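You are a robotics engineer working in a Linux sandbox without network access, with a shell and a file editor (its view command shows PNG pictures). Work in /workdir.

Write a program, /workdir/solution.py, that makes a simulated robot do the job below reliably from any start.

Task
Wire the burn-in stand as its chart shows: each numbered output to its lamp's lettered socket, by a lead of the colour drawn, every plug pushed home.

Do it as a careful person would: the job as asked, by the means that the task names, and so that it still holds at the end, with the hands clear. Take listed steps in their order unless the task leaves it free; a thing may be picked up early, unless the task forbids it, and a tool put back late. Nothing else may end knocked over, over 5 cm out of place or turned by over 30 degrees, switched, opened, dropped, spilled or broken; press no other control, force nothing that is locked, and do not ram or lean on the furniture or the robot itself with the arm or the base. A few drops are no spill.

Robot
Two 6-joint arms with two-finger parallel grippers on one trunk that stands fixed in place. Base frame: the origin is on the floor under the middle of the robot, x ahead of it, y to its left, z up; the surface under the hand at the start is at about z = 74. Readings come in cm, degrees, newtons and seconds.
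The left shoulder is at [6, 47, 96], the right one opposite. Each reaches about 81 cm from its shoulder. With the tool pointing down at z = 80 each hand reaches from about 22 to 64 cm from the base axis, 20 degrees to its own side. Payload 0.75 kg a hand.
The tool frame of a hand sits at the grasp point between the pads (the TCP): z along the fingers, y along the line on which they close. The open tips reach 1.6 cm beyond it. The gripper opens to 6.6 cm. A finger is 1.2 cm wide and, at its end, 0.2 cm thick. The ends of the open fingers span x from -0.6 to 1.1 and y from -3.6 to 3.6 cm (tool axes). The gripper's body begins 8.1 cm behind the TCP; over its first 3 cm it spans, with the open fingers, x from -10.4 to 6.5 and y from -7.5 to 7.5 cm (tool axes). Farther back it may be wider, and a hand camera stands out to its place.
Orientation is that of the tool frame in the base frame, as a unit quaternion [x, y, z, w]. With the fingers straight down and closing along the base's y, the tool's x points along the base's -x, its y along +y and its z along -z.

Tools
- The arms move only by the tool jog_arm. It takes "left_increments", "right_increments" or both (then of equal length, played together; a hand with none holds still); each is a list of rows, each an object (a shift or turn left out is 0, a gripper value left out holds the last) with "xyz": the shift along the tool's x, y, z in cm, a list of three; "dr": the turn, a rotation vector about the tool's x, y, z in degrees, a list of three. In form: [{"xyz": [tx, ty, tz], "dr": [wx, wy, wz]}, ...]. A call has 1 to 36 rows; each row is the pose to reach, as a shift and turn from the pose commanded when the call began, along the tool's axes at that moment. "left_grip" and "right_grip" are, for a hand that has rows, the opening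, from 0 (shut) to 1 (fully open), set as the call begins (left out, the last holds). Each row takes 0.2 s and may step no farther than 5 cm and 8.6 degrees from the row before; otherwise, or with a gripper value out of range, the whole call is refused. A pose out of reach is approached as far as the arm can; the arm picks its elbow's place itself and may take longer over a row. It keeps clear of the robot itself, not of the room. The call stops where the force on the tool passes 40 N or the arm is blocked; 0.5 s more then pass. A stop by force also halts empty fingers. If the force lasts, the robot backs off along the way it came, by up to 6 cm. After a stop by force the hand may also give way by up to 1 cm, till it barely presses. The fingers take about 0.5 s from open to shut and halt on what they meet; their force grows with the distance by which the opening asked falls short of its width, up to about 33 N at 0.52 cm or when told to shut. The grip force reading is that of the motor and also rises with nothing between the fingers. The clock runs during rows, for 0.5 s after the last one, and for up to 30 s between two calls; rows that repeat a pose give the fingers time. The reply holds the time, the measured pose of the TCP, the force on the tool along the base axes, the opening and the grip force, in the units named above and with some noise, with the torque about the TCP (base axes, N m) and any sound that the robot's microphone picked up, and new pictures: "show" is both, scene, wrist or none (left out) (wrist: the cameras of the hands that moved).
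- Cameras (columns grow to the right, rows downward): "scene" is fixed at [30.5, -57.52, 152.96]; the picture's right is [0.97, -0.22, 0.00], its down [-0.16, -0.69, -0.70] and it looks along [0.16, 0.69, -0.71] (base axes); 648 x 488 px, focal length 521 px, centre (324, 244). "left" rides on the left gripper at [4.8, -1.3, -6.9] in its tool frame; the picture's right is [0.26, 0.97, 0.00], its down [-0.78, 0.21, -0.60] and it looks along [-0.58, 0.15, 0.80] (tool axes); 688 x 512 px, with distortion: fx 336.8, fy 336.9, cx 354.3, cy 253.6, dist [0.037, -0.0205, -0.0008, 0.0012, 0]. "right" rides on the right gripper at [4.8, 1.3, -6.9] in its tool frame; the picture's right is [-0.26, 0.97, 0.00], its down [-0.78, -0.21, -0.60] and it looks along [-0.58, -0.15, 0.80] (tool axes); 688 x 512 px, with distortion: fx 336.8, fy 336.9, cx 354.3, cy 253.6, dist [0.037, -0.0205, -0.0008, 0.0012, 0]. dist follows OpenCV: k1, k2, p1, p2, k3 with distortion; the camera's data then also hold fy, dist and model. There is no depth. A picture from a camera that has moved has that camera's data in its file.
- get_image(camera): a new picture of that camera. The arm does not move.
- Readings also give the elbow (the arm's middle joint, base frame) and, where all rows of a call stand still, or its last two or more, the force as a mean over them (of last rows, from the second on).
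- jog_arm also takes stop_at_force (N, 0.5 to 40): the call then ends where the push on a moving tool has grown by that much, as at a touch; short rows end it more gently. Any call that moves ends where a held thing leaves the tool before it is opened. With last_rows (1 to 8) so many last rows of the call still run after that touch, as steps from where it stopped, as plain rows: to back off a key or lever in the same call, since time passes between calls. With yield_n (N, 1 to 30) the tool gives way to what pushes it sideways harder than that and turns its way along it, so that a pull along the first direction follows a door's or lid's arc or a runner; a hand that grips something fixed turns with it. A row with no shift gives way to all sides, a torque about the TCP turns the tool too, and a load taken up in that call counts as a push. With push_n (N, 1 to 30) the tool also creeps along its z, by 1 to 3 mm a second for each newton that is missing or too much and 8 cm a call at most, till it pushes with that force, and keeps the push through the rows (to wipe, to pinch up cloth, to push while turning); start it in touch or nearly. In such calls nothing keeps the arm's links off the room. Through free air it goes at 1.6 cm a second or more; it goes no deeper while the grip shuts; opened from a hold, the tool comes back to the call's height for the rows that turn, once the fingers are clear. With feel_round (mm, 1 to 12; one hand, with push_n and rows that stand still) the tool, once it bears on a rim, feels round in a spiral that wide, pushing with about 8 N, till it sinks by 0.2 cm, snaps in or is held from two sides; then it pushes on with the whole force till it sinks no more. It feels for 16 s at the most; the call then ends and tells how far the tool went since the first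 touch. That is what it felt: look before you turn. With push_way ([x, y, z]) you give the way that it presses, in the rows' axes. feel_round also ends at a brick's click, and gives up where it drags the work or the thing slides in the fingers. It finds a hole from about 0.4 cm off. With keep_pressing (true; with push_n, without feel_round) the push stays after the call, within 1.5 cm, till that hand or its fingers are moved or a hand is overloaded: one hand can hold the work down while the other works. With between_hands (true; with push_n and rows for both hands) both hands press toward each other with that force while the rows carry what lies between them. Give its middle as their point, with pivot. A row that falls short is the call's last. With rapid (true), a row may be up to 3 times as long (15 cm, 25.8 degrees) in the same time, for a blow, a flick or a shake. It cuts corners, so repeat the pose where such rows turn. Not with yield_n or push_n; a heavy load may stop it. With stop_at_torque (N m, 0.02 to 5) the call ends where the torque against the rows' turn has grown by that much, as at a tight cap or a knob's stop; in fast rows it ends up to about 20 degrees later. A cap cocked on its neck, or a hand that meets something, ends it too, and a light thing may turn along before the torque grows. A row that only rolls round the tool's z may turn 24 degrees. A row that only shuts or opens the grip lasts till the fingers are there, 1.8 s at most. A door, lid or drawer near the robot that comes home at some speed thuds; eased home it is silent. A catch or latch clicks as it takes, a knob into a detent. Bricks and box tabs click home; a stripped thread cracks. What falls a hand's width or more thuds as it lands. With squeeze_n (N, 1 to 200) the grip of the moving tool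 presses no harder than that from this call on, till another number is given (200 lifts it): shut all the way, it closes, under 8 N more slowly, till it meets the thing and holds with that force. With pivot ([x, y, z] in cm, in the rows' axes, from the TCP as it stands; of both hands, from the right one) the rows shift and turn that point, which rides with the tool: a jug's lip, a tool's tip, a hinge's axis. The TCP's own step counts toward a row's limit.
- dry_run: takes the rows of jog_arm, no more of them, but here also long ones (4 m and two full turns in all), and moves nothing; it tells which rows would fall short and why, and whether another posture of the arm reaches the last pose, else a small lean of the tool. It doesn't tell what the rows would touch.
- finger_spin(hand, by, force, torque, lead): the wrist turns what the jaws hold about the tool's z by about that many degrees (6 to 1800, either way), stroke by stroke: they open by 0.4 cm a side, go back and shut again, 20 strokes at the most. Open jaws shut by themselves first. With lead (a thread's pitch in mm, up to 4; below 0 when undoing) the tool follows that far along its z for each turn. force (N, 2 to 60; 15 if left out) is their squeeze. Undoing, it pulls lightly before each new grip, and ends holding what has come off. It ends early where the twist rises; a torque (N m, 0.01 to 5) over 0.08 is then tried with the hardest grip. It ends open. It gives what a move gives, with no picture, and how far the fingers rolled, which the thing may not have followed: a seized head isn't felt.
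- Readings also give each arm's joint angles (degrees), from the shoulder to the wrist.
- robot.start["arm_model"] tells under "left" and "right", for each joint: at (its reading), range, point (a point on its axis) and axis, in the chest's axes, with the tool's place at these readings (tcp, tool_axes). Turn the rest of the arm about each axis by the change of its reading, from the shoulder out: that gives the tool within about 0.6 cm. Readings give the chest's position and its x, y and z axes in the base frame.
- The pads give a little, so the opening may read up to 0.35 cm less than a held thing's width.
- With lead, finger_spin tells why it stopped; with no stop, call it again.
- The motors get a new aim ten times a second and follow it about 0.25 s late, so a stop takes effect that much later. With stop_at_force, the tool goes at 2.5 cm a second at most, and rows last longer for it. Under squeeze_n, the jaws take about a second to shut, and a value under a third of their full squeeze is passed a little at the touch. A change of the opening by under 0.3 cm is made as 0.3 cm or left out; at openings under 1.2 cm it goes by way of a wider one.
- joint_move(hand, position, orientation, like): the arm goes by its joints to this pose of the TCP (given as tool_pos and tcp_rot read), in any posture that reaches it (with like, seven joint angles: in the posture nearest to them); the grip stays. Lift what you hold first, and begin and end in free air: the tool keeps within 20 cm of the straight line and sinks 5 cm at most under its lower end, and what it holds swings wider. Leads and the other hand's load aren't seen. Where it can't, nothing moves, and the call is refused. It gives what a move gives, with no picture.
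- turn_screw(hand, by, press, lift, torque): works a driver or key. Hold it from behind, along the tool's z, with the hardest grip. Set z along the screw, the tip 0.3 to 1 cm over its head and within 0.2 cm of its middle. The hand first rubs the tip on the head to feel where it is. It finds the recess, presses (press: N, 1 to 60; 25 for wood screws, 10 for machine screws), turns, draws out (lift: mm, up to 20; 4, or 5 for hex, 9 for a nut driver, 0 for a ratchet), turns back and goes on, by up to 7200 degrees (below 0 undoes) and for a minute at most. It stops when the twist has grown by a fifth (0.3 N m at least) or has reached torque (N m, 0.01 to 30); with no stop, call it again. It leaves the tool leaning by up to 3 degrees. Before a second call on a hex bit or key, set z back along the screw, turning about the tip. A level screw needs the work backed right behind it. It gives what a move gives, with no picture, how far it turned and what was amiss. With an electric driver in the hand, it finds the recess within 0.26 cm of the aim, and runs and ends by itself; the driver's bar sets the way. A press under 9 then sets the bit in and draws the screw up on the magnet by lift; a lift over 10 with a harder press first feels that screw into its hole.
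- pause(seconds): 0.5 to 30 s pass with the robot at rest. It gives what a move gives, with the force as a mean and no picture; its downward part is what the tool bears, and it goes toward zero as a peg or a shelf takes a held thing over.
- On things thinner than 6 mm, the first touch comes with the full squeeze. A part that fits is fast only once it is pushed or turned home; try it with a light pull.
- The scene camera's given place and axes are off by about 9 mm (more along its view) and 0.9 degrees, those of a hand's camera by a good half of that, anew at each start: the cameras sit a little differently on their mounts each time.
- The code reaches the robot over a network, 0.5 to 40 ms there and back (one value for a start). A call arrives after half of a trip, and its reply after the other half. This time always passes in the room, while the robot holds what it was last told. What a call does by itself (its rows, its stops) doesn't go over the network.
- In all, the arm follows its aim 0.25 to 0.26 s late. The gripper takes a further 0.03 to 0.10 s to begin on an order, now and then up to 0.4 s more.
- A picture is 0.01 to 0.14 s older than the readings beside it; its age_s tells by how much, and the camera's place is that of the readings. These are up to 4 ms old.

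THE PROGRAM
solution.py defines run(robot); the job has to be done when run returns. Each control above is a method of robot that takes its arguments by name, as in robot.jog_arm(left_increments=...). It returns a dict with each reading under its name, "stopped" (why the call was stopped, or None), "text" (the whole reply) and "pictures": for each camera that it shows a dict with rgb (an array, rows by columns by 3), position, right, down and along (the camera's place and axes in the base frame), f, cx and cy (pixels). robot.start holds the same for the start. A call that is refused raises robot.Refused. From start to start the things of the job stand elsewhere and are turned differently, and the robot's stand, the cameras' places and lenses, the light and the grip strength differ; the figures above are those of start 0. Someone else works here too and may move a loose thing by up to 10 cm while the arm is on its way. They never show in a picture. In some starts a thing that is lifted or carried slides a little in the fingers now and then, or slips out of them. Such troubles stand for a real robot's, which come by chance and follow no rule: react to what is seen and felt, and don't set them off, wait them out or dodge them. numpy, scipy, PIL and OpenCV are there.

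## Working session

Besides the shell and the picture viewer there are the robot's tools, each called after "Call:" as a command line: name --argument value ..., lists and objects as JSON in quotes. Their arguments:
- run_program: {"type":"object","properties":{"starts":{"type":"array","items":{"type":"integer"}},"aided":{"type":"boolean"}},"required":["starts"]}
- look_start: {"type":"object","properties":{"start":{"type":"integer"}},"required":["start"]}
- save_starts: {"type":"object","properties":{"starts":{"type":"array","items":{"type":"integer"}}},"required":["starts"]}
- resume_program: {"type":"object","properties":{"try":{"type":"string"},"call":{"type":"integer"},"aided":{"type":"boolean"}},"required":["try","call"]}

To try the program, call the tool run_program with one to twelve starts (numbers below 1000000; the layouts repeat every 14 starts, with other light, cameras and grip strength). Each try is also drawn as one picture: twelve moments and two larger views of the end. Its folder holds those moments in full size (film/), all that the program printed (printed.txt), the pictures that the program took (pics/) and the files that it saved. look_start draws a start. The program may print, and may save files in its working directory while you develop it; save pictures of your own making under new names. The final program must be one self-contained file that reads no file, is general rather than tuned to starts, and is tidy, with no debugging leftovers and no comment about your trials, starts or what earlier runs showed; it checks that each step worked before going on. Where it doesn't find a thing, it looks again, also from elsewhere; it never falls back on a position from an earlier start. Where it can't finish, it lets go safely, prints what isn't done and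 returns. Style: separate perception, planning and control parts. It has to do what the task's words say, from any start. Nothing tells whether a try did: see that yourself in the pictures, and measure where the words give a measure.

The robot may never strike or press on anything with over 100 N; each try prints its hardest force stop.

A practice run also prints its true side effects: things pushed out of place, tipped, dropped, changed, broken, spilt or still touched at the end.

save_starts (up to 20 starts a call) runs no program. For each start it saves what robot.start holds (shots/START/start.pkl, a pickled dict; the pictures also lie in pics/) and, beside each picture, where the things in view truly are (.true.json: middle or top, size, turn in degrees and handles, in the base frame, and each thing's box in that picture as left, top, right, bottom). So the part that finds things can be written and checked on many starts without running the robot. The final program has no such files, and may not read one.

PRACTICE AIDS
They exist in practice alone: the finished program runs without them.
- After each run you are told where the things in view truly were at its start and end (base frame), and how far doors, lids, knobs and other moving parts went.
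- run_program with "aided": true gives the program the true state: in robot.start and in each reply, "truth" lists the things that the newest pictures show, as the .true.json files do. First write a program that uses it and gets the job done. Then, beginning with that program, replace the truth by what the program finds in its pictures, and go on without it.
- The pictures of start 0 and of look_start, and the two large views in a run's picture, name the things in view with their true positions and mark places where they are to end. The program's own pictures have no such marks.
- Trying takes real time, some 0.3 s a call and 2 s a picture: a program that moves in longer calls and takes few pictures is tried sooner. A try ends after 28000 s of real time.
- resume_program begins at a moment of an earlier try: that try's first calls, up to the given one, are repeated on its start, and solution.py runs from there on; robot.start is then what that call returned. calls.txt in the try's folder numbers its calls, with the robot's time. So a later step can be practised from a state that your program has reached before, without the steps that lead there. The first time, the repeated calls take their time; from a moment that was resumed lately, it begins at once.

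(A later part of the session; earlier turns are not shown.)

```bash
cd /workdir && ls && wc src/* && cat src/a_geom.py src/e_arm.py
```

```text
__pycache__
an1.py
an10.py
an11.py
an12.py
an13.py
an14.py
an15.py
an16.py
an17.py
an18.py
an19.py
an2.py
an20.py
an21.py
an22.py
an23.py
an24.py
an25.py
an26.py
an27.py
an28.py
an29.py
an3.py
an30.py
an31.py
an32.py
an33.py
an34.py
an35.py
an36.py
an37.py
an38.py
an39.py
an4.py
an40.py
an41.py
an42.py
an43.py
an44.py
an45.py
an46.py
an5.py
an6.py
an7.py
an8.py
an9.py
base.py
build.py
ctx.py
depth.py
ed.py
edit.py
exp1.py
exp2.py
exp3.py
exp4.py
exp5.py
exp6.py
lib.py
mktest.py
mont.py
old
pics
runs
seq.py
short.py
short.sh
shots
solution.py
src
start0
t1.py
tmp
tools.py
   228   1143   8861 src/a_geom.py
   301   1674  14883 src/b_calib.py
   436   3130  23003 src/c_leads.py
   444   3459  24746 src/d_plan.py
    27     92   1247 src/dev.py
   195   1032   9701 src/e_arm.py
   386   2348  21327 src/f_job.py
  2017  12878 103768 total
"""Wires the burn-in stand as its chart shows.

Units are cm, degrees and newtons; poses are 4 x 4 matrices in the base frame.
The file has five parts: geometry, perception, planning, control and the job.
"""
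import itertools
from collections import Counter
from contextlib import suppress
from functools import cached_property

import cv2
import numpy as np
from scipy import ndimage
from scipy.optimize import least_squares, linear_sum_assignment
from scipy.spatial.transform import Rotation

SIDES = {"left": 1, "right": -1}

# The stand, in its own frame: x into the sockets, y to the left, z up, origin amid the outputs.
COLUMNS = 8
COLUMN_PITCH = 9.0
ROW_STEP = np.array([6.0, 0.0, 5.8])
OUTPUT_HEIGHT = 3.0
SOCKET_BORE = 0.7
STAND_HALF_WIDTH = 38.5
FACE_ABOVE_SOCKET = 3.2
# Steps of the stand's side profile: from this x on, it is this high.
STAND_PROFILE = ((0.0, 2.8), (6.0, 9.0), (9.8, 17.0), (20.0, 45.0))

# The chart: a point amid its lower part, its backward tilt, and where its lines start, bend and end.
CHART_ORIGIN = np.array([21.3, 0.0, 22.0])
CHART_TILT = 20.0
CHART_PITCH = 6.72
CHART_HEIGHTS = (2.4, 3.5, 10.7, 11.9)

# A plug, in its own frame: origin amid the square body, x toward the pin, z up.
COLOURS = ("red", "yellow")
BODY_HALF = np.array([1.3, 0.65, 0.65])
BODY_BEVEL = 0.2
PIN_TIP = 2.3
BOOT_END = -2.3
CORD_LENGTH = 29.6
CORD_RADIUS = 0.22

# Corners of a finger's end in the tool frame, y counted from the inner face.
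FINGER_CORNERS = np.array([[0.92, -0.03, 1.6], [-0.13, -0.03, 1.6]])
FINGER_EDGE = np.array([[-0.13, 0, 1.6], [-3.3, 0, -5]])
FULL_OPENING = 6.6
# What the opening reads on a plug that is gripped by its faces, and by its edges.
GRIPPED_WIDTH = 1.19
EDGEWISE_WIDTH = 1.66
# Outermost points of the rest of the hand, mirrored in y: finger roots, camera, rail and bracket.
HAND_POINTS = np.array([(x, side * y, z) for side in (-1, 1) for x, y, z in (
    (-3.3, 3, -5), (3, 3, -5), (5.7, 2.4, -7), (6.6, 2.4, -8.1), (-4, 7.5, -8.1), (3, 7.5, -8.1), (-11, 3, -9.5), (-12, 3, -11.8))])


# ---------------------------------------------------------------- geometry

def unit(v):
    v = np.asarray(v, float)
    return v / np.linalg.norm(v, axis=-1, keepdims=True)


def turn(rotvec):
    """Rotation matrix of a rotation vector in degrees."""
    return cv2.Rodrigues(np.radians(np.asarray(rotvec, float)))[0]


def rotvec(matrix):
    return Rotation.from_matrix(matrix[:3, :3]).as_rotvec(degrees=True)


def pose(rotation=np.eye(3), position=(0, 0, 0)):
    frame = np.eye(4)
    frame[:3, :3], frame[:3, 3] = rotation, position
    return frame


def inverse(frame):
    return pose(frame[:3, :3].T, -frame[:3, :3].T @ frame[:3, 3])


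def apply(frame, points):
    return np.asarray(points, float) @ frame[:3, :3].T + frame[:3, 3]


def shifted(frame, shift):
    return pose(frame[:3, :3], frame[:3, 3] + shift)


def lifted(tool, height):
    """A tool's pose, raised in the plane between its fingers."""
    return shifted(tool, height * (np.array([0, 0, 1]) - tool[2, 1] * tool[:3, 1]))


def difference(target, frame):
    """Shift and turn (base axes) that take frame to target."""
    return np.r_[target[:3, 3] - frame[:3, 3], rotvec(target[:3, :3] @ frame[:3, :3].T)]


def moved(frame, step):
    return pose(turn(step[3:]) @ frame[:3, :3], frame[:3, 3] + step[:3])


def orthonormal(matrix):
    u, _, vt = np.linalg.svd(matrix)
    return u @ vt


def wrap(angle):
    return (angle + 180.0) % 360.0 - 180.0


def heading_of(direction):
    return np.degrees(np.arctan2(direction[1], direction[0]))


def hand_rotation(heading, lean):
    """Fingers down, then leaned forward by lean and turned to the heading."""
    return turn([0, 0, heading]) @ turn([0, -lean, 0]) @ np.diag([-1.0, 1.0, -1.0])


def plug_rotation(heading, pitch=0.0):
    return turn([0, 0, heading]) @ turn([0, -pitch, 0])


def socket_point(row, column):
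    """Mouth of a socket in the stand's frame; row 0 holds the outputs, row 1 the lamps' sockets."""
    return row * ROW_STEP + np.array([0.0, ((COLUMNS - 1) / 2 - column) * COLUMN_PITCH, 0.0])


def table_height(stand):
    return stand[2, 3] - OUTPUT_HEIGHT


class Chain:
    """Forward and inverse kinematics of one arm."""

    def __init__(self, model, chest):
        self.used = [j for j, axis in enumerate(model["axis"]) if np.any(axis)]
        self.at = np.array(model["at"], float)[self.used]
        self.limits = np.array(model["range"], float)[self.used]
        self.axes = unit(np.array(model["axis"])[self.used]) @ chest[:3, :3].T
        self.points = apply(chest, np.array(model["point"])[self.used])
        self.tool = chest @ pose(orthonormal(np.array(model["tool_axes"]).T), model["tcp"])

    def forward(self, angles):
        """The tool's pose, and each joint's axis and a point on it."""
        rotation, shift = np.eye(3), np.zeros(3)
        axes, points = np.empty((6, 3)), np.empty((6, 3))
        for j in range(6):
            axes[j], points[j] = rotation @ self.axes[j], rotation @ self.points[j] + shift
            rotation = rotation @ turn(self.axes[j] * (angles[j] - self.at[j]))
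            shift = points[j] - rotation @ self.points[j]
        return pose(rotation, shift) @ self.tool, axes, points

    def jacobian(self, angles):
        tool, axes, points = self.forward(angles)
        return tool, np.vstack([np.radians(np.cross(axes, tool[:3, 3] - points)).T, axes.T])

    def solve(self, target, seed):
        """Joint angles near seed that reach the target, or None."""
        angles = np.array(seed, float)
        for _ in range(25):
            tool, jacobian = self.jacobian(angles)
            error = difference(target, tool)
            if np.abs(error).max() < 2e-3:
                return angles
            step = np.linalg.solve(jacobian.T @ jacobian + 1e-6 * np.eye(6), jacobian.T @ error)
            angles += step * min(1.0, 20.0 / np.abs(step).max())
        return None

    def posture(self, target):
        """The posture that reaches the target with the elbow up and the wrist bent forward, or None."""
        wrist = apply(target @ inverse(self.tool), self.points[4])
        if np.linalg.norm(wrist - self.points[1]) > np.linalg.norm(np.diff(self.points[[1, 2, 4]], axis=0), axis=1).sum():
            return None
        for bend in (60, -40):
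            angles = self.solve(target, [heading_of(wrist - self.points[0]) * self.axes[0, 2], 20, 80, 0, bend, 0])
            if angles is not None and wrap(angles[4]) < 0:
                angles = self.solve(target, angles * [1, 1, 1, 1, -1, 1] + [0, 0, 0, 180, 0, 180])
            if angles is not None and self.margin(wrap(angles)) > 7:
                return wrap(angles)
        return None

    def margin(self, angles):
        """Degrees left to the nearest joint limit."""
        return min((angles - self.limits[:, 0]).min(), (self.limits[:, 1] - angles).min())


class Camera:
    """One picture with its lens and its pose (x right, y down, z along)."""

    def __init__(self, picture):
        self.rgb = np.asarray(picture["rgb"])
        self.matrix = np.array([[picture["f"], 0, picture["cx"]],
                                [0, picture.get("fy", picture["f"]), picture["cy"]], [0, 0, 1.0]])
        self.distortion = np.array(picture.get("dist", np.zeros(5)), float)
        axes = np.column_stack([picture["right"], picture["down"], picture["along"]])
        self.read_pose = pose(orthonormal(axes), picture["position"])
        self.pose = self.read_pose

    def pixels(self, local):
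        """Pixels of points in the camera's frame; points out of the lens's field give NaN."""
        depth = np.where(local[..., 2] > 0.5, local[..., 2], np.nan)
        x, y = local[..., 0] / depth, local[..., 1] / depth
        k1, k2, p1, p2, k3 = self.distortion
        r2 = x * x + y * y
        gain = np.where(r2 < 2.4, 1 + r2 * (k1 + r2 * (k2 + r2 * k3)), np.nan)
        u = x * gain + 2 * p1 * x * y + p2 * (r2 + 2 * x * x)
        v = y * gain + p1 * (r2 + 2 * y * y) + 2 * p2 * x * y
        return np.stack([u * self.matrix[0, 0] + self.matrix[0, 2],
                         v * self.matrix[1, 1] + self.matrix[1, 2]], -1)

    def project(self, points):
        return self.pixels(apply(inverse(self.pose), points))

    def local_rays(self, pixels):
        flat = cv2.undistortPoints(np.array(pixels, float).reshape(-1, 1, 2), self.matrix, self.distortion)
        return np.column_stack([flat[:, 0], np.ones(len(flat))])

    def rays(self, pixels):
        return self.local_rays(pixels) @ self.pose[:3, :3].T

    def sample(self, image, points, outside=0):
        """Values of an image of this camera at a grid of points in space."""
        at = np.nan_to_num(self.project(points), nan=-9.0).astype(np.float32)
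        return cv2.remap(image, at[..., 0], at[..., 1], cv2.INTER_LINEAR, borderValue=outside)


# ---------------------------------------------------------------- control

class Setback(Exception):
    """A step did not work out; the job looks again and goes on from what it sees."""


class Arm:
    """One arm, commanded by true poses: it makes up for joint offsets, friction and give."""

    # How far the command of a joint is ahead of its reading as it turns backward and forward.
    USUAL_LEADS = np.array([[-0.3, -1.6, -0.85, -0.4, -0.2, -0.3], [0.3, -0.4, 0.05, 0.3, 0.2, 0.3]])
    LEAD_RANGE = np.array([0.3, 0.8, 0.5, 0.6, 0.4, 0.5])
    # Newton metres for each degree that a joint gives.
    STIFFNESS = np.array([1.6, 4.6, 4.0, 1.3, 3.0, 1.0])
    MOST_SHOULDER_TORQUE = 10.0

    def __init__(self, robot, side, calibration):
        self.robot, self.side, self.calibration = robot, side, calibration
        chest = pose(position=np.round(robot.start["chest position"], 1))
        self.chain = Chain(robot.start["arm_model"][side], chest)
        self.leads = self.USUAL_LEADS.copy()
        self.take(robot.start)
        self.command = self.read_angles.copy()
        self.in_step = False

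    def take(self, reply):
        """Reads the arm's state, refining the coarse joint readings by the finer pose reading."""
        self.reply = reply
        coarse = np.array(reply[self.side + "_joint angles"], float)[self.chain.used]
        tool, jacobian = self.chain.jacobian(coarse)
        weights = np.r_[[1 / 0.01] * 3, [1 / 0.05] * 3]
        system = np.vstack([jacobian * weights[:, None], np.eye(6) / 0.04])
        error = np.r_[difference(read_tool(reply, self.side), tool) * weights, np.zeros(6)]
        self.read_angles = coarse + np.linalg.lstsq(system, error, rcond=None)[0]

    @property
    def angles(self):
        return self.read_angles + self.calibration.offsets(self.side)

    @property
    def tool(self):
        return self.tool_at(self.angles)

    @property
    def lead(self):
        return self.command - self.read_angles

    @property
    def opening(self):
        return self.reply[self.side + "_width"]

    @property
    def force(self):
        return np.array(self.reply.get(self.side + "_mean force", self.reply[self.side + "_wrist_force"]), float)

    @property
    def heard(self):
        return str(self.reply.get("heard") or "")

    def tool_at(self, angles):
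        return self.chain.forward(angles)[0] @ self.calibration.finger_shift(self.side)

    def solve(self, tool, seed):
        return self.chain.solve(tool @ inverse(self.calibration.finger_shift(self.side)), seed)

    def reach(self, tool, seed):
        angles = self.solve(tool, seed)
        if angles is None:
            raise Setback("a pose is out of reach")
        return angles

    def posture(self, tool):
        return self.chain.posture(tool @ inverse(self.calibration.finger_shift(self.side)))

    def jump(self, posture):
        """Goes to a posture by the joints. The goal is absolute, so the robot's command is known afterwards."""
        command = posture - self.calibration.offsets(self.side) + self.USUAL_LEADS.mean(0)
        tool, like = self.chain.forward(command)[0], np.zeros(7)
        like[self.chain.used] = command
        try:
            self.take(self.robot.joint_move(hand=self.side, position=tool[:3, 3].tolist(), like=like.tolist(),
                                            orientation=Rotation.from_matrix(tool[:3, :3]).as_quat().tolist()))
        except self.robot.Refused as refusal:
            raise Setback(f"a move was refused: {refusal}") from refusal
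        self.command, self.in_step = command, True
        self.check()

    def send(self, commands, opening=None, **options):
        """Plays joint commands, given as the motors read them, as the rows of one call."""
        origin = inverse(self.chain.forward(self.command)[0])
        steps = [origin @ self.chain.forward(command)[0] for command in commands]
        options[self.side + "_increments"] = [{"xyz": step[:3, 3].tolist(), "dr": rotvec(step).tolist()} for step in steps]
        if opening is not None:
            options[self.side + "_grip"] = float(np.clip(opening / FULL_OPENING, 0, 1))
        try:
            self.take(self.robot.jog_arm(**options))
        except self.robot.Refused as refusal:
            raise Setback(f"a move was refused: {refusal}") from refusal
        self.command = np.array(commands[-1])
        self.check()

    def check(self):
        """Raises a setback if the arm is not following its command."""
        if self.reply["stopped"] or "out of reach" in self.reply["text"] or np.abs(self.lead).max() > 12:
            self.command, self.in_step = self.read_angles.copy(), False
            raise Setback("the arm was stopped on its way")

    def play(self, commands, hold=1, **options):
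        """Sends commands in calls and rows of lawful length."""
        rows, previous = [], self.command
        for command in list(commands) + [commands[-1]] * hold:
            step = difference(self.chain.forward(command)[0], self.chain.forward(previous)[0])
            count = int(max(np.linalg.norm(step[:3]) / 4.2, np.linalg.norm(step[3:]) / 7.5, np.abs(command - previous).max() / 10)) + 1
            rows += [previous + (command - previous) * (n + 1) / count for n in range(count)]
            previous = command
        for first in range(0, len(rows), 36):
            last = first + 36 >= len(rows)
            self.send(rows[first:first + 36], **{name: value for name, value in options.items() if last or name != "show"})

    def follow(self, path, free=True, **options):
        """Goes through postures, leading each joint in the way that it turns. A free move teaches the leads."""
        joints, offsets = np.arange(6), self.calibration.offsets(self.side)
        commands, previous, way = [], self.angles, np.zeros(6)
        for angles in path:
            turning = np.abs(angles - previous) > 0.04
            way, previous = np.where(turning, np.sign(angles - previous), way), np.where(turning, angles, previous)
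            rest = np.clip(self.lead, *self.leads)
            commands.append(angles - offsets + np.where(way == 0, rest, self.leads[(way > 0).astype(int), joints]))
        self.play(commands, **options)
        if free:
            for joint in np.flatnonzero(way):
                self.leads[int(way[joint] > 0), joint] = self.lead[joint]
            self.leads = np.sort(np.clip(self.leads, self.USUAL_LEADS - self.LEAD_RANGE, self.USUAL_LEADS + self.LEAD_RANGE), 0)

    def move(self, *targets, pace=2.5, **options):
        """Takes the tool straight from pose to pose, easing in at the end."""
        start, path = self.tool, [self.angles]
        for target in targets:
            step = difference(target, start)
            count = int(np.ceil(max(np.linalg.norm(step[:3]) / pace, np.linalg.norm(step[3:]) / (3 * pace), 1)))
            easing = [0.35, 0.1, 0] if target is targets[-1] else [0]
            for share in np.r_[np.arange(1, count), count - np.array(easing)] / count:
                path.append(self.reach(moved(start, step * share), path[-1]))
            start = target
        self.follow(path[1:], **options)

    def swing(self, goal, **options):
        """Goes to a posture through free air: the wrist's joints turn evenly while the fingertips go straight."""
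        if not self.in_step or self.angles[4] < 3:
            upright = self.posture(pose(hand_rotation(0, 5), self.tool[:3, 3]))
            self.jump(goal if upright is None else upright)
        start, origin = self.angles, self.tool[:3, 3]
        shift = self.tool_at(goal)[:3, 3] - origin
        count = int(max(np.linalg.norm(shift) / 3.5, np.abs(goal - start).max() / 8)) + 1
        path = []
        for share in np.r_[np.arange(1, count), count - np.array([0.35, 0.1])] / count:
            angles = start + share * (goal - start)
            for _ in range(4):
                tool, jacobian = self.chain.jacobian(angles)
                miss, lever = origin + share * shift - tool[:3, 3], jacobian[:3, :3]
                angles[:3] += np.linalg.solve(lever.T @ lever + 0.003 * np.eye(3), lever.T @ miss)
                angles[2] = max(angles[2], 20)
            path.append(angles)
        self.follow(path + [goal], **options)

    def press(self, tool, force, lead, rows=4, **options):
        """Aims at a pose and bears on it with a force, by bending each joint as far as that force needs.

        What would bend the soft first joint too far is made up for by a force sideways.
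        """
        goal = self.reach(tool, self.angles)
        levers = np.degrees(self.chain.jacobian(goal)[1][:3]).T / 100
        torque = levers @ force
        torque += levers[:, 1] / levers[0, 1] * (np.clip(torque[0], -self.MOST_SHOULDER_TORQUE, self.MOST_SHOULDER_TORQUE) - torque[0])
        command = goal - self.calibration.offsets(self.side) + lead + torque / self.STIFFNESS
        self.play([self.command + (command - self.command) * (n + 1) / rows for n in range(rows)], hold=2, **options)

    def nudge(self, tool):
        """Adds to the command what the tool still lacks of a pose, as against a steady pull."""
        self.play([self.command + self.reach(tool, self.angles) - self.angles])

    def relax(self):
        """Takes the command back to where the tool is, so that it presses on nothing."""
        self.press(self.tool, np.zeros(3), self.leads.mean(0), rows=2)

    def stay(self, rows=1, **options):
        self.send([self.command] * rows, **options)

    def view(self):
        """The newest picture of this hand's camera."""
        view = HandView(self.reply, self.side, self.chain)
        self.calibration.aim(view)
        return view
```

```bash
cd /workdir && cat src/d_plan.py
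```

```text
# ---------------------------------------------------------------- planning

STAND_OFF = 3.5
CARRY_HEIGHT = 10.5
LEANS = (28, 22, 35, 42, 16, 48)
ROLLS = (0, 12, 22)
# The strip of the table, in the stand's frame, on which leads may be put down.
TABLE_STRIP = (-22.5, -8.0)
# Limits that keep an arm off the robot's trunk: least x of the fingers and of the hand, and most bend of the elbow.
TRUNK_LIMITS = (27.5, 18.5, 146.0)
# A plug that is carried farther than this from its loose mate, boot to boot, drags it along.
DRAG_LENGTH = 20.5
# A grip that costs more than this is not worth trying.
HINDERED = 2.6
AIMS = ((0, 0), (0, 0.3), (0, -0.3), (0, 0), (0.28, 0.16), (-0.28, 0.16), (0.28, -0.16), (-0.28, -0.16), (0, 0.55), (0, -0.55))


class History:
    """What has been done and what has gone wrong, so that a failed move is not simply made again."""

    def __init__(self):
        # Places and grips of picks that failed, and places where leads were taken or put since the last plug went in.
        self.failed_grips, self.tried_spots = [], []
        # For each line of the chart: how far it is put back in the order, and how often its lead has been shifted.
        self.delays, self.detours = Counter(), Counter()
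        # For each socket: insertions given up, pushes that missed the bore, and pushes on a plug that was in already.
        self.refusals, self.misses, self.pushes = Counter(), Counter(), Counter()

    def aim(self, socket):
        """Where to aim the pin, in the stand's axes from the socket's middle: each miss leads to the next place round it."""
        return np.r_[0, AIMS[self.misses[socket] % len(AIMS)]]


class Grip:
    """How the fingers take a plug: how far forward, how wide they open, and how much higher than usual."""

    def __init__(self, forward=0.0, opening=2.5, raised=0.0):
        self.forward, self.opening, self.raised = forward, opening, raised
        self.cost = abs(forward) + (2.5 - opening) + 3 * raised

    def hold(self, lean):
        """The tool's pose in the plug's frame; the fingertips end just above the plug's underside."""
        rotation = hand_rotation(0, lean)
        corner = FINGER_CORNERS[0] * [1, 0, 1]
        return pose(rotation, np.array([self.forward - 0.35, 0, 0.2 + self.raised - BODY_HALF[2]]) - rotation @ corner)

    def hindrance(self, balls):
        """How much the balls, given in the plug's frame, are in the way of the fingers as they come down, shut and lift."""
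        x, y, z, radius = balls[:, 0] - self.forward, np.abs(balls[:, 1]), balls[:, 2], balls[:, 3]
        margin = radius + 0.12
        rise = np.max([0 * x, 1.1 * (-0.35 - x - margin), 6 * (x - 0.6 - margin), 3 * (y - self.opening / 2 - 0.2 - margin)], 0)
        depth = z + radius - (0.2 + self.raised - BODY_HALF[2] + rise)
        beside = ramp(depth, -0.05, 0.2) * np.interp(rise, (0.3, 1.5, 6), (1, 0.25, 0)) * (y + margin > BODY_HALF[1])
        overhead = (z > 0.55) * ramp(np.abs(balls[:, 0] - 0.2), 2.7, 2.0) * ramp(y, self.opening / 2 + 0.5, self.opening / 2)
        return np.max(np.maximum(beside, overhead), initial=0)


GRIPS = [Grip(forward, opening, raised) for raised in (0.0, 0.4) for opening in (2.5, 1.95) for forward in (0.0, 0.3, -0.45)]
CORD_GRIP = Grip(opening=2.0, raised=-0.25)


def cord_balls(cord):
    points = ndimage.zoom(cord, (3, 1), order=1) if len(cord) > 1 else np.zeros((0, 3))
    return np.column_stack([points, np.full(len(points), CORD_RADIUS)])


def body_balls(plug):
    return np.column_stack([apply(plug.frame, np.outer([-1.8, -0.7, 0, 0.7, 1.9], [1, 0, 0])), [0.4, 0.7, 0.7, 0.7, 0.25]])


def obstacles(plugs):
    """Balls, each a place and a radius, that cover these plugs and their halves of the cords."""
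    cords = [cord_balls(plug.cord[:len(plug.cord) // 2 + 1]) for plug in plugs if plug.cord is not None]
    return np.vstack([np.zeros((0, 4))] + [body_balls(plug) for plug in plugs] + cords)


def stand_balls(stand):
    """Balls that line the front and the ends of the stand."""
    inside = STAND_HALF_WIDTH - 0.5
    rim = [(0.5, y) for y in np.linspace(-inside, inside, 60)] + [(x, y) for x in np.arange(1.5, 9) for y in (-inside, inside)]
    points = apply(stand, [(x, y, z) for x, y in rim for z in (-1.5, STAND_PROFILE[0][1] - 0.5)])
    return np.column_stack([points, np.full(len(points), 0.5)])


def seen_from(frame, balls):
    return np.column_stack([apply(inverse(frame), balls[:, :3]), balls[:, 3]])


def crowding(balls, frame, low, high):
    """How many of the balls reach into a box of a frame."""
    balls = seen_from(frame, balls)
    return ((balls[:, :3] + balls[:, 3:] > low) & (balls[:, :3] - balls[:, 3:] < high)).all(1).sum()


def grip_costs(balls, plug, socket, history):
    """What each grip on a plug costs among the balls of the other leads. After a refusal, grips farther back are preferred."""
    failed = [grip for place, grip in history.failed_grips if np.linalg.norm(place - plug.centre) < 2.0]
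    farther_back = history.refusals[socket] % 3 > 0
    balls = seen_from(levelled(plug.frame), np.vstack([balls, cord_balls(plug.cord[3:]), body_balls(plug.mate)]))
    return {grip: grip.cost + 4 * grip.hindrance(balls) + 2 * failed.count(grip) + len(failed) + (farther_back and grip.forward >= 0)
            for grip in GRIPS}


def finger_gap(hold):
    """How far the fingers stay from the stand's face when a plug that is held like this is home."""
    edge = apply(hold, FINGER_EDGE)
    return BODY_HALF[0] - np.interp([0, FACE_ABOVE_SOCKET], edge[:, 2], edge[:, 0]).max()


def is_secure(hold):
    """Whether the fingertips still have a good part of a plug's body between them."""
    x, _, z = apply(hold, FINGER_CORNERS).T
    return z.min() < 0.3 and x.max() > -0.7 and x.min() < 0.7


def seated_pose(stand, socket, gap=0.0, roll=0.0):
    """A plug's pose before a socket, with this gap between its body and the stand."""
    return stand @ pose(turn([roll, 0, 0]), socket_point(*socket) - [BODY_HALF[0] + gap, 0, 0])


def pin_miss(stand, socket, frame):
    """Where a plug's pin is, in the stand's axes, from where it is when the plug is home."""
    return apply(inverse(seated_pose(stand, socket)) @ frame, [PIN_TIP, 0, 0]) - [PIN_TIP, 0, 0]


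def socket_at(stand, frame):
    """The socket that a plug with this frame is in, or None."""
    return next((socket for socket in np.ndindex(2, COLUMNS) if (np.abs(pin_miss(stand, socket, frame)) < [1.5, 0.6, 0.6]).all()), None)


def levelled(frame):
    """A plug's pose without its roll, which the fingers undo."""
    return pose(plug_rotation(heading_of(frame[:3, 0]), np.degrees(np.arcsin(frame[2, 0]))), frame[:3, 3])


def at_height(frame, height):
    return shifted(frame, [0, 0, height - frame[2, 3]])


def hand_clearance(stand, tool):
    """Height of the hand, less its fingers, above the table and the stand."""
    points = apply(inverse(stand) @ tool, HAND_POINTS)
    floor = np.full(len(points), -OUTPUT_HEIGHT)
    for front, height in STAND_PROFILE:
        floor[(points[:, 0] > front - 0.8) & (np.abs(points[:, 1]) < STAND_HALF_WIDTH + 1)] = height
    return (points[:, 2] - floor).min()


def trunk_cost(tool, angles):
    """Grows where the hand or the folded arm comes too near the robot's trunk."""
    fingers, hand, elbow = TRUNK_LIMITS
    return 1.5 * max(0, fingers - tool[0, 3], hand - apply(tool, HAND_POINTS)[:, 0].min(), 0.2 * (angles[2] - elbow))


def route_cost(arm, stand, tools):
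    """How awkward it is to take the tool straight from pose to pose, and the posture to start in; inf if it can't be done."""
    path = [arm.posture(tools[0])]
    if path[0] is None or arm.posture(tools[-1]) is None:
        return np.inf, None
    cramp = trunk_cost(tools[0], path[0])
    for start, end in zip(tools, tools[1:]):
        step = difference(end, start)
        count = int(max(np.linalg.norm(step[:3]) / 4, np.linalg.norm(step[3:]) / 8)) + 1
        for share in np.arange(1, count + 1) / count:
            tool = moved(start, step * share)
            path.append(arm.solve(tool, path[-1]))
            if path[-1] is None or arm.chain.margin(path[-1]) < 7 or path[-1][4] < 6 or path[-1][2] < 20 or hand_clearance(stand, tool) < 1.5:
                return np.inf, None
            cramp = max(cramp, trunk_cost(tool, path[-1]))
    path = np.array(path)
    stretch = 0.15 * max(0, 14 - path[:, 4].min()) + 0.2 * max(0, 16 - path[-1, 4]) + 0.08 * max(0, 40 - path[:, 2].min())
    return cramp + stretch, path[0]


class Transfer:
    """A way to take a plug somewhere: the arm, its grip and hold, and the plug's last poses."""

    def __init__(self, stand, frame, arm, grip, hold, way, cost, socket=None, roll=0.0):
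        self.stand, self.frame, self.arm, self.grip, self.hold, self.way = stand, frame, arm, grip, hold, way
        self.cost, self.socket, self.roll, self.posture = cost, socket, roll, None

    def approach(self, frame):
        """Tool poses on the way down to a plug with this frame; the last is the grasp, kept off the table."""
        tool = frame @ self.hold
        lowest = apply(tool, FINGER_CORNERS)[:, 2].min()
        grasp = shifted(tool, [0, 0, max(0, table_height(self.stand) + 0.2 + self.grip.raised - lowest)])
        back = unit(grasp[:3, 0] * [1, 1, 0])
        return [shifted(lifted(grasp, above), back * behind) for behind, above in ((2, 13), (1.5, 4.5), (0, 1.7), (0, 0))]

    def carry(self, frame):
        """The plug's poses from this one on: out of its socket if it is in one, up, over the other leads, and down."""
        places = [frame @ pose(position=[-STAND_OFF, 0, 0])] if socket_at(self.stand, frame) else []
        start, end = (places or [frame])[0], self.way[0]
        height = table_height(self.stand) + CARRY_HEIGHT
        if np.linalg.norm((end - start)[:2, 3]) < 2.5:
            height = max(start[2, 3], end[2, 3]) + 0.5
        return places + [at_height(start, max(height, start[2, 3] + 0.5)), at_height(end, height)] + self.way

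    def route(self):
        tools, places = self.approach(self.frame), self.carry(self.frame)
        if self.socket is not None:
            places.append(seated_pose(self.stand, self.socket, -0.5, self.roll))
        return tools + [place @ inverse(self.frame) @ tools[-1] for place in places]


class Tow(Transfer):
    """A way to drag a lead over the table by its cord. The frame is that of a plug that would lie where the cord is taken."""

    def carry(self, frame):
        return [shifted(frame, [0, 0, 0.8]), shifted(self.way[0], [0, 0, 0.8]), shifted(self.way[0], [0, 0, 0.4])]


class Push(Transfer):
    """A way to push home a plug that is in its socket already."""

    def carry(self, frame):
        return []


def easiest(transfers):
    """The cheapest of the transfers that its arm can make, or None."""
    best = None
    for transfer in sorted(transfers, key=lambda transfer: transfer.cost):
        if best is not None and best.cost < transfer.cost + 0.2:
            break
        cost, transfer.posture = route_cost(transfer.arm, transfer.stand, transfer.route())
        transfer.cost += cost
        if transfer.cost < (np.inf if best is None else best.cost):
            best = transfer
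    return best


def descent_shift(balls, stand, socket):
    """From the stand-off before a socket to the clearest place to come down."""
    ready = seated_pose(stand, socket, STAND_OFF)
    shifts = [stand[:3, :3] @ [-back, aside, 0] for back in (0, 4) for aside in (0, -3.5, 3.5)]
    return min(shifts, key=lambda shift: np.linalg.norm(shift) + crowding(balls, shifted(ready, shift), [-2.3, -1.2, -0.7], [2.6, 1.2, CARRY_HEIGHT]))


def plan_insertion(arms, stand, frame, costs, socket, descent=np.zeros(3)):
    """The easiest transfer of a plug straight to a socket, or None. costs: what each grip costs."""
    transfers, present = [], socket_at(stand, frame)
    kind = Push if present == socket else Transfer
    for lean, roll, arm in itertools.product(LEANS, ROLLS, arms):
        grip = min((grip for grip in costs if finger_gap(grip.hold(lean)) > 0.45), key=costs.get)
        cost, roll = costs[grip] + 0.06 * abs(lean - LEANS[0]) + 0.05 * roll, -SIDES[arm.side] * roll
        ready = seated_pose(stand, socket, STAND_OFF, roll)
        start = frame if present is None else pose(ready[:3, :3], frame[:3, 3])
        transfers.append(kind(stand, start, arm, grip, grip.hold(lean), [shifted(ready, descent), ready], cost, socket, roll))
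    return easiest(transfers)


def drag_cost(balls, stand, plug, place):
    """How badly a plug's mate fares if the plug is taken to this place: a loose one must not be dragged under other cords."""
    tail = apply(place, [BOOT_END, 0, 0])
    if plug.mate.socket is not None:
        return np.inf if np.linalg.norm(plug.mate.tail - tail) > CORD_LENGTH - 7 else 0.0
    gap = (plug.mate.tail - tail) * [1, 1, 0]
    if np.linalg.norm(gap) < DRAG_LENGTH:
        return 0.0
    lying = at_height(pose(plug_rotation(heading_of(gap)), tail + unit(gap) * (DRAG_LENGTH - BOOT_END)), table_height(stand) + BODY_HALF[2])
    over = crowding(balls, lying, [-5, -2, 1.8], [3.2, 2, CARRY_HEIGHT])
    return min(1.5 * over, 9.0)


def resting_places(balls, stand, plug, near, tried):
    """Poses for a plug on the table: first those that are clear, near a point and not among the places tried."""
    places, away = [], 2.5 * round((plug.centre[1] - near[1]) / 2.5)
    for x, y in itertools.product(stand[0, 3] + TABLE_STRIP[1] - np.arange(0, 13, 3), near[1] + np.arange(min(away, -20), max(away, 20) + 1, 2.5)):
        spot = np.array([x, y, table_height(stand) + BODY_HALF[2] + 0.1])
        crowd = crowding(balls, pose(position=spot), [-2.5, -2, -1], [3, 2, CARRY_HEIGHT])
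        cost = (0.25 * np.linalg.norm((spot - near)[:2]) + min(0.5 * crowd, 4 + 0.1 * crowd)
                + 3 * sum(np.linalg.norm(spot - old) < 3.5 for old in tried))
        for heading in (0, -30, 30):
            place = pose(plug_rotation(heading), spot)
            places.append((cost + 0.02 * abs(heading) + drag_cost(balls, stand, plug, place), place))
    return sorted((place for place in places if place[0] < np.inf), key=lambda place: place[0])


def plan_relocation(arms, stand, balls, plug, costs, socket, tried):
    """A transfer of a plug to a place on the table from which it can be taken to its socket, or at least toward it."""
    frame, grip, best = levelled(plug.frame), min(costs, key=costs.get), None
    holds = [(0.04 * abs(lean - LEANS[0]), grip.hold(lean)) for lean in (28, 16, 38, 0)]
    holds += [(1.5, pose(turn([0, 0, 180])) @ grip.hold(lean)) for lean in (0, -16)]
    picks = [(arm, hold, cost) for cost, hold in holds for arm in arms
             if route_cost(arm, stand, Transfer(stand, frame, arm, grip, hold, [], cost).approach(frame))[0] < np.inf]
    for place_cost, place in resting_places(balls, stand, plug, seated_pose(stand, socket, 9)[:3, 3], tried):
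        if best is not None and best[0] < place_cost + 0.6:
            break
        if np.abs(difference(place, frame) / [3, 3, 3, 25, 25, 25]).max() < 1:
            continue
        transfer = easiest([Transfer(stand, frame, arm, grip, hold, [place], cost) for arm, hold, cost in picks])
        if transfer is None:
            continue
        sprung = place @ pose(turn([0, 0, 35 * np.sign(place[1, 3] - plug.mate.centre[1])]))
        onward = [plan_insertion(arms, stand, lying, {grip: grip.cost for grip in GRIPS}, socket) for lying in (place, sprung)]
        cost = place_cost + 0.3 * transfer.cost + sum(6 if way is None else 0.5 * way.cost for way in onward)
        if best is None or cost < best[0]:
            best = cost, dearer(transfer, costs[grip] + drag_cost(balls, stand, plug, place))


def towed(plug, index, goal):
    """Where a plug ends when a point of its cord is dragged to a goal, taking the cord for a string."""
    length = 0.9 * CORD_LENGTH * index / (len(plug.cord) - 1)
    length = max(length, np.linalg.norm(plug.tail - plug.cord[index]))
    gap = (plug.tail - goal) * [1, 1, 0]
    if np.linalg.norm(gap) < length + 1:
        return levelled(plug.frame)
    return pose(plug_rotation(heading_of(gap)), goal + unit(gap) * (length - BOOT_END))


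def exposure_cost(balls, stand, frame):
    """Grows with what lies over a plug with this frame and its cord, with how far under it the plug is, and with what lies beside it."""
    over = crowding(balls, frame, [-9, -1.8, 1.5], [3.2, 1.8, CARRY_HEIGHT])
    beside = crowding(balls, frame, [-1.5, -2, -1], [1.5, 2, 1.5])
    depth = max(0, frame[0, 3] - stand[0, 3] + 17)
    return min(2.0 * over, 5 + 0.6 * depth) + min(0.4 * beside, 2.5 + 0.05 * beside) + 0.01 * abs(heading_of(frame[:3, 0]))


def plan_tow(arms, stand, balls, plug, tried):
    """A way to drag a lead by its cord so that its loose plugs come to lie in the clear, or None."""
    cord, last, options = plug.cord, len(plug.cord) - 1, []
    ends = [end for end in (plug, plug.mate) if end.socket is None]
    for index in range(3, last - 2, 2):
        spot = cord[index] * [1, 1, 0] + [0, 0, max(cord[index, 2] - 0.4, table_height(stand)) + BODY_HALF[2]]
        frame = pose(plug_rotation(heading_of(cord[index - 1] - cord[index + 1])), spot)
        around = np.vstack([balls, cord_balls(cord[:max(index - 3, 0)]), cord_balls(cord[index + 4:]), body_balls(plug), body_balls(plug.mate)])
        if crowding(around, frame, [-1.0, -1.5, -1], [1.2, 1.5, CARRY_HEIGHT]) or spot[0] > stand[0, 3] - 3:
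            continue
        for bearing, distance in itertools.product(range(0, 360, 30), (4, 6, 8, 10, 13)):
            goal = spot + distance * plug_rotation(bearing)[:, 0]
            goal[2] = table_height(stand) + BODY_HALF[2]
            slack = CORD_LENGTH * (last - index) / last - np.linalg.norm(goal - plug.mate.tail)
            if not TABLE_STRIP[0] < goal[0] - stand[0, 3] < TABLE_STRIP[1] or (plug.mate.socket is not None and slack < 2.5):
                continue
            frames = [towed(end, index if end is plug else last - index, goal) for end in ends]
            swept = crowding(balls, pose(plug_rotation(bearing), goal), [-distance, -1.8, 0], [1.5, 1.8, CARRY_HEIGHT])
            risk = (0.7 * (spot[2] - goal[2]) + min(1.5 * swept, 7 + 0.1 * swept) + 5 * np.allclose(frames[0], levelled(plug.frame))
                    + 3 * sum(np.linalg.norm(spot - old) < 2.5 for old in tried))
            cost = (risk + 0.12 * distance + 0.015 * abs(bearing - 180) + sum(exposure_cost(balls, stand, lying) for lying in frames)
                    + 3 * (len(frames) == 2 and np.linalg.norm((frames[0] - frames[1])[:3, 3]) < 3.5))
            options.append((cost, risk, frame, pose(frame[:3, :3], goal)))
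    for _, risk, frame, goal in sorted(options, key=lambda option: option[0])[:80]:
        holds = [(0.1 * abs(lean - 8), pose(turn([0, 0, sense])) @ CORD_GRIP.hold(lean)) for sense in (0, 180) for lean in (8, 20, -10)]
        tow = easiest([Tow(stand, frame, arm, CORD_GRIP, hold, [goal], cost) for cost, hold in holds for arm in arms])
        if tow is not None and tow.cost < 2.5:
            note("  tow", round(_, 1), round(risk, 1), frame[:3, 3], goal[:3, 3])  # dev
            tow.cost = 1.5 * risk
            return tow
    return None


def line_sockets(line):
    return (0, line[0]), (1, line[1])


def assign_leads(stand, lines, leads):
    """Pairs lines of the chart with leads of their colour, so that the leads travel little."""
    pairs = []
    for colour in range(len(COLOURS)):
        own_lines, own_leads = [line for line in lines if line[2] == colour], [lead for lead in leads if lead.colour == colour]
        if own_lines and own_leads:
            wanted = [sum(seated_pose(stand, socket)[1, 3] for socket in line_sockets(line)) for line in own_lines]
            found = [lead.centre[1] + lead.mate.centre[1] for lead in own_leads]
            pairs += [(own_lines[i], own_leads[j]) for i, j in zip(*linear_sum_assignment(np.subtract.outer(wanted, found) ** 2))]
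    return pairs


def order_cost(stand, line, lead, lines, leads):
    """How much it would hinder the rest to wire this line now: leads on top go first, and so does all that its cord would cover."""
    low, high = sorted(line[:2])
    cost = 3.0 * min(lead.covered + lead.mate.covered, 2) + 2.0 * sum(low < output < high for output, _, _ in lines) + 0.3 * low
    for other in leads:
        if other is not lead and not (other.trapped or other.mate.trapped):
            x, y, _ = apply(inverse(stand), [other.centre, other.mate.centre]).T
            cost += 3.0 * ((x > -13) & (y > socket_point(0, high)[1] - 2.5) & (y < socket_point(0, low)[1] + 2.5)).any()
    return cost


def first_choices(stand, line, lead):
    """Either plug of a loose lead may go first, to the socket on its own side, but not across its mate; with the costs."""
    sockets = sorted(line_sockets(line), key=lambda socket: socket[1])
    plugs = sorted((lead, lead.mate), key=lambda plug: -plug.centre[1])
    beyond = [side * (plug.mate.centre[1] - seated_pose(stand, socket)[1, 3]) for side, plug, socket in zip((1, -1), plugs, sockets)]
    return [(socket[0] + np.clip(1.5 * (far + 3), 0, 12), plug, socket) for far, plug, socket in zip(beyond, plugs, sockets)]


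def is_blocked(stand, plugs, plug, socket):
    """Whether a plug that does not belong there sits in this socket, or holds this plug's lead fast in another one."""
    strays = [other for other in plugs if other is not plug and other.socket is None and socket_at(stand, other.frame)]
    return any(stray is plug.mate or socket_at(stand, stray.frame) == socket for stray in strays)


def choices(stand, chart, plugs):
    """What could be done next: the cost, the line of the chart, the plug and its socket. A lead that is begun goes first."""
    taken = {plug.socket for plug in plugs}
    paired = [plug for plug in plugs if plug.mate is not None]
    found = []
    for plug in paired:
        if plug.socket is not None and plug.mate.socket is None:
            alone = all(other.doubt < SURE for other in plugs if other.colour == plug.colour and other not in (plug, plug.mate))
            cost = -10 + (0 if alone else np.clip(plug.doubt - SURE, 0, 20))
            found += [(cost, plug.line, plug.mate, socket) for socket in line_sockets(plug.line) if socket not in taken]
    lines = [line for line in chart if taken.isdisjoint(line_sockets(line))]
    leads = [plug for plug in paired if plug.socket is None and plug.mate.socket is None and plug.centre[1] > plug.mate.centre[1]]
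    for line, lead in assign_leads(stand, lines, leads):
        line_cost = order_cost(stand, line, lead, lines, leads) + np.clip(lead.doubt - SURE, 0, 6)
        found += [(line_cost + cost, line, plug, socket) for cost, plug, socket in first_choices(stand, line, lead)]
    found = [(cost + 30 * is_blocked(stand, plugs, plug, socket), line, plug, socket) for cost, line, plug, socket in found]
    return found + [(40, plug.line, plug, plug.socket) for plug in paired if plug.proud]


def plan_move(arms, stand, plugs, line, plug, socket, history):
    """The next move that brings a plug to its socket or nearer to that, or None."""
    tried, detours = history.tried_spots, history.detours[line]
    balls, lying = obstacles([other for other in plugs if other not in (plug, plug.mate)]), socket_at(stand, plug.frame) is None
    costs = grip_costs(np.vstack([balls, stand_balls(stand)]) if lying else balls, plug, socket, history)
    move = plan_insertion(arms, stand, levelled(plug.frame), costs, socket, descent_shift(balls, stand, socket))
    if plug.mate.socket is None:
        move = dearer(move, drag_cost(balls, stand, plug, seated_pose(stand, socket, STAND_OFF / 2)))
    if not isinstance(move, Push) and (move is None or move.cost > min(costs.values()) + 3.5 + detours):
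        move = cheaper(move, dearer(plan_relocation(arms, stand, balls, plug, costs, socket, tried), 3 + detours))
    if not lying:
        return move
    hindered = min(costs.values()) > HINDERED or plug.quality <= FAINT
    risk, tow_cost = max(12 * hindered, 8 * plug.trapped, 6 * plug.mate.trapped), 5 + 1.5 * detours
    move = dearer(move, risk)
    if move is None or (risk > 0 and tow_cost < move.cost):
        end = plug.mate if plug.mate.trapped and not (hindered or plug.trapped) else plug
        move = cheaper(move, dearer(plan_tow(arms, stand, balls, end, tried), tow_cost))
    return move


def cheaper(*transfers):
    return min((transfer for transfer in transfers if transfer is not None), key=lambda transfer: transfer.cost, default=None)


def dearer(transfer, extra):
    if transfer is not None:
        transfer.cost += extra
    return transfer
```

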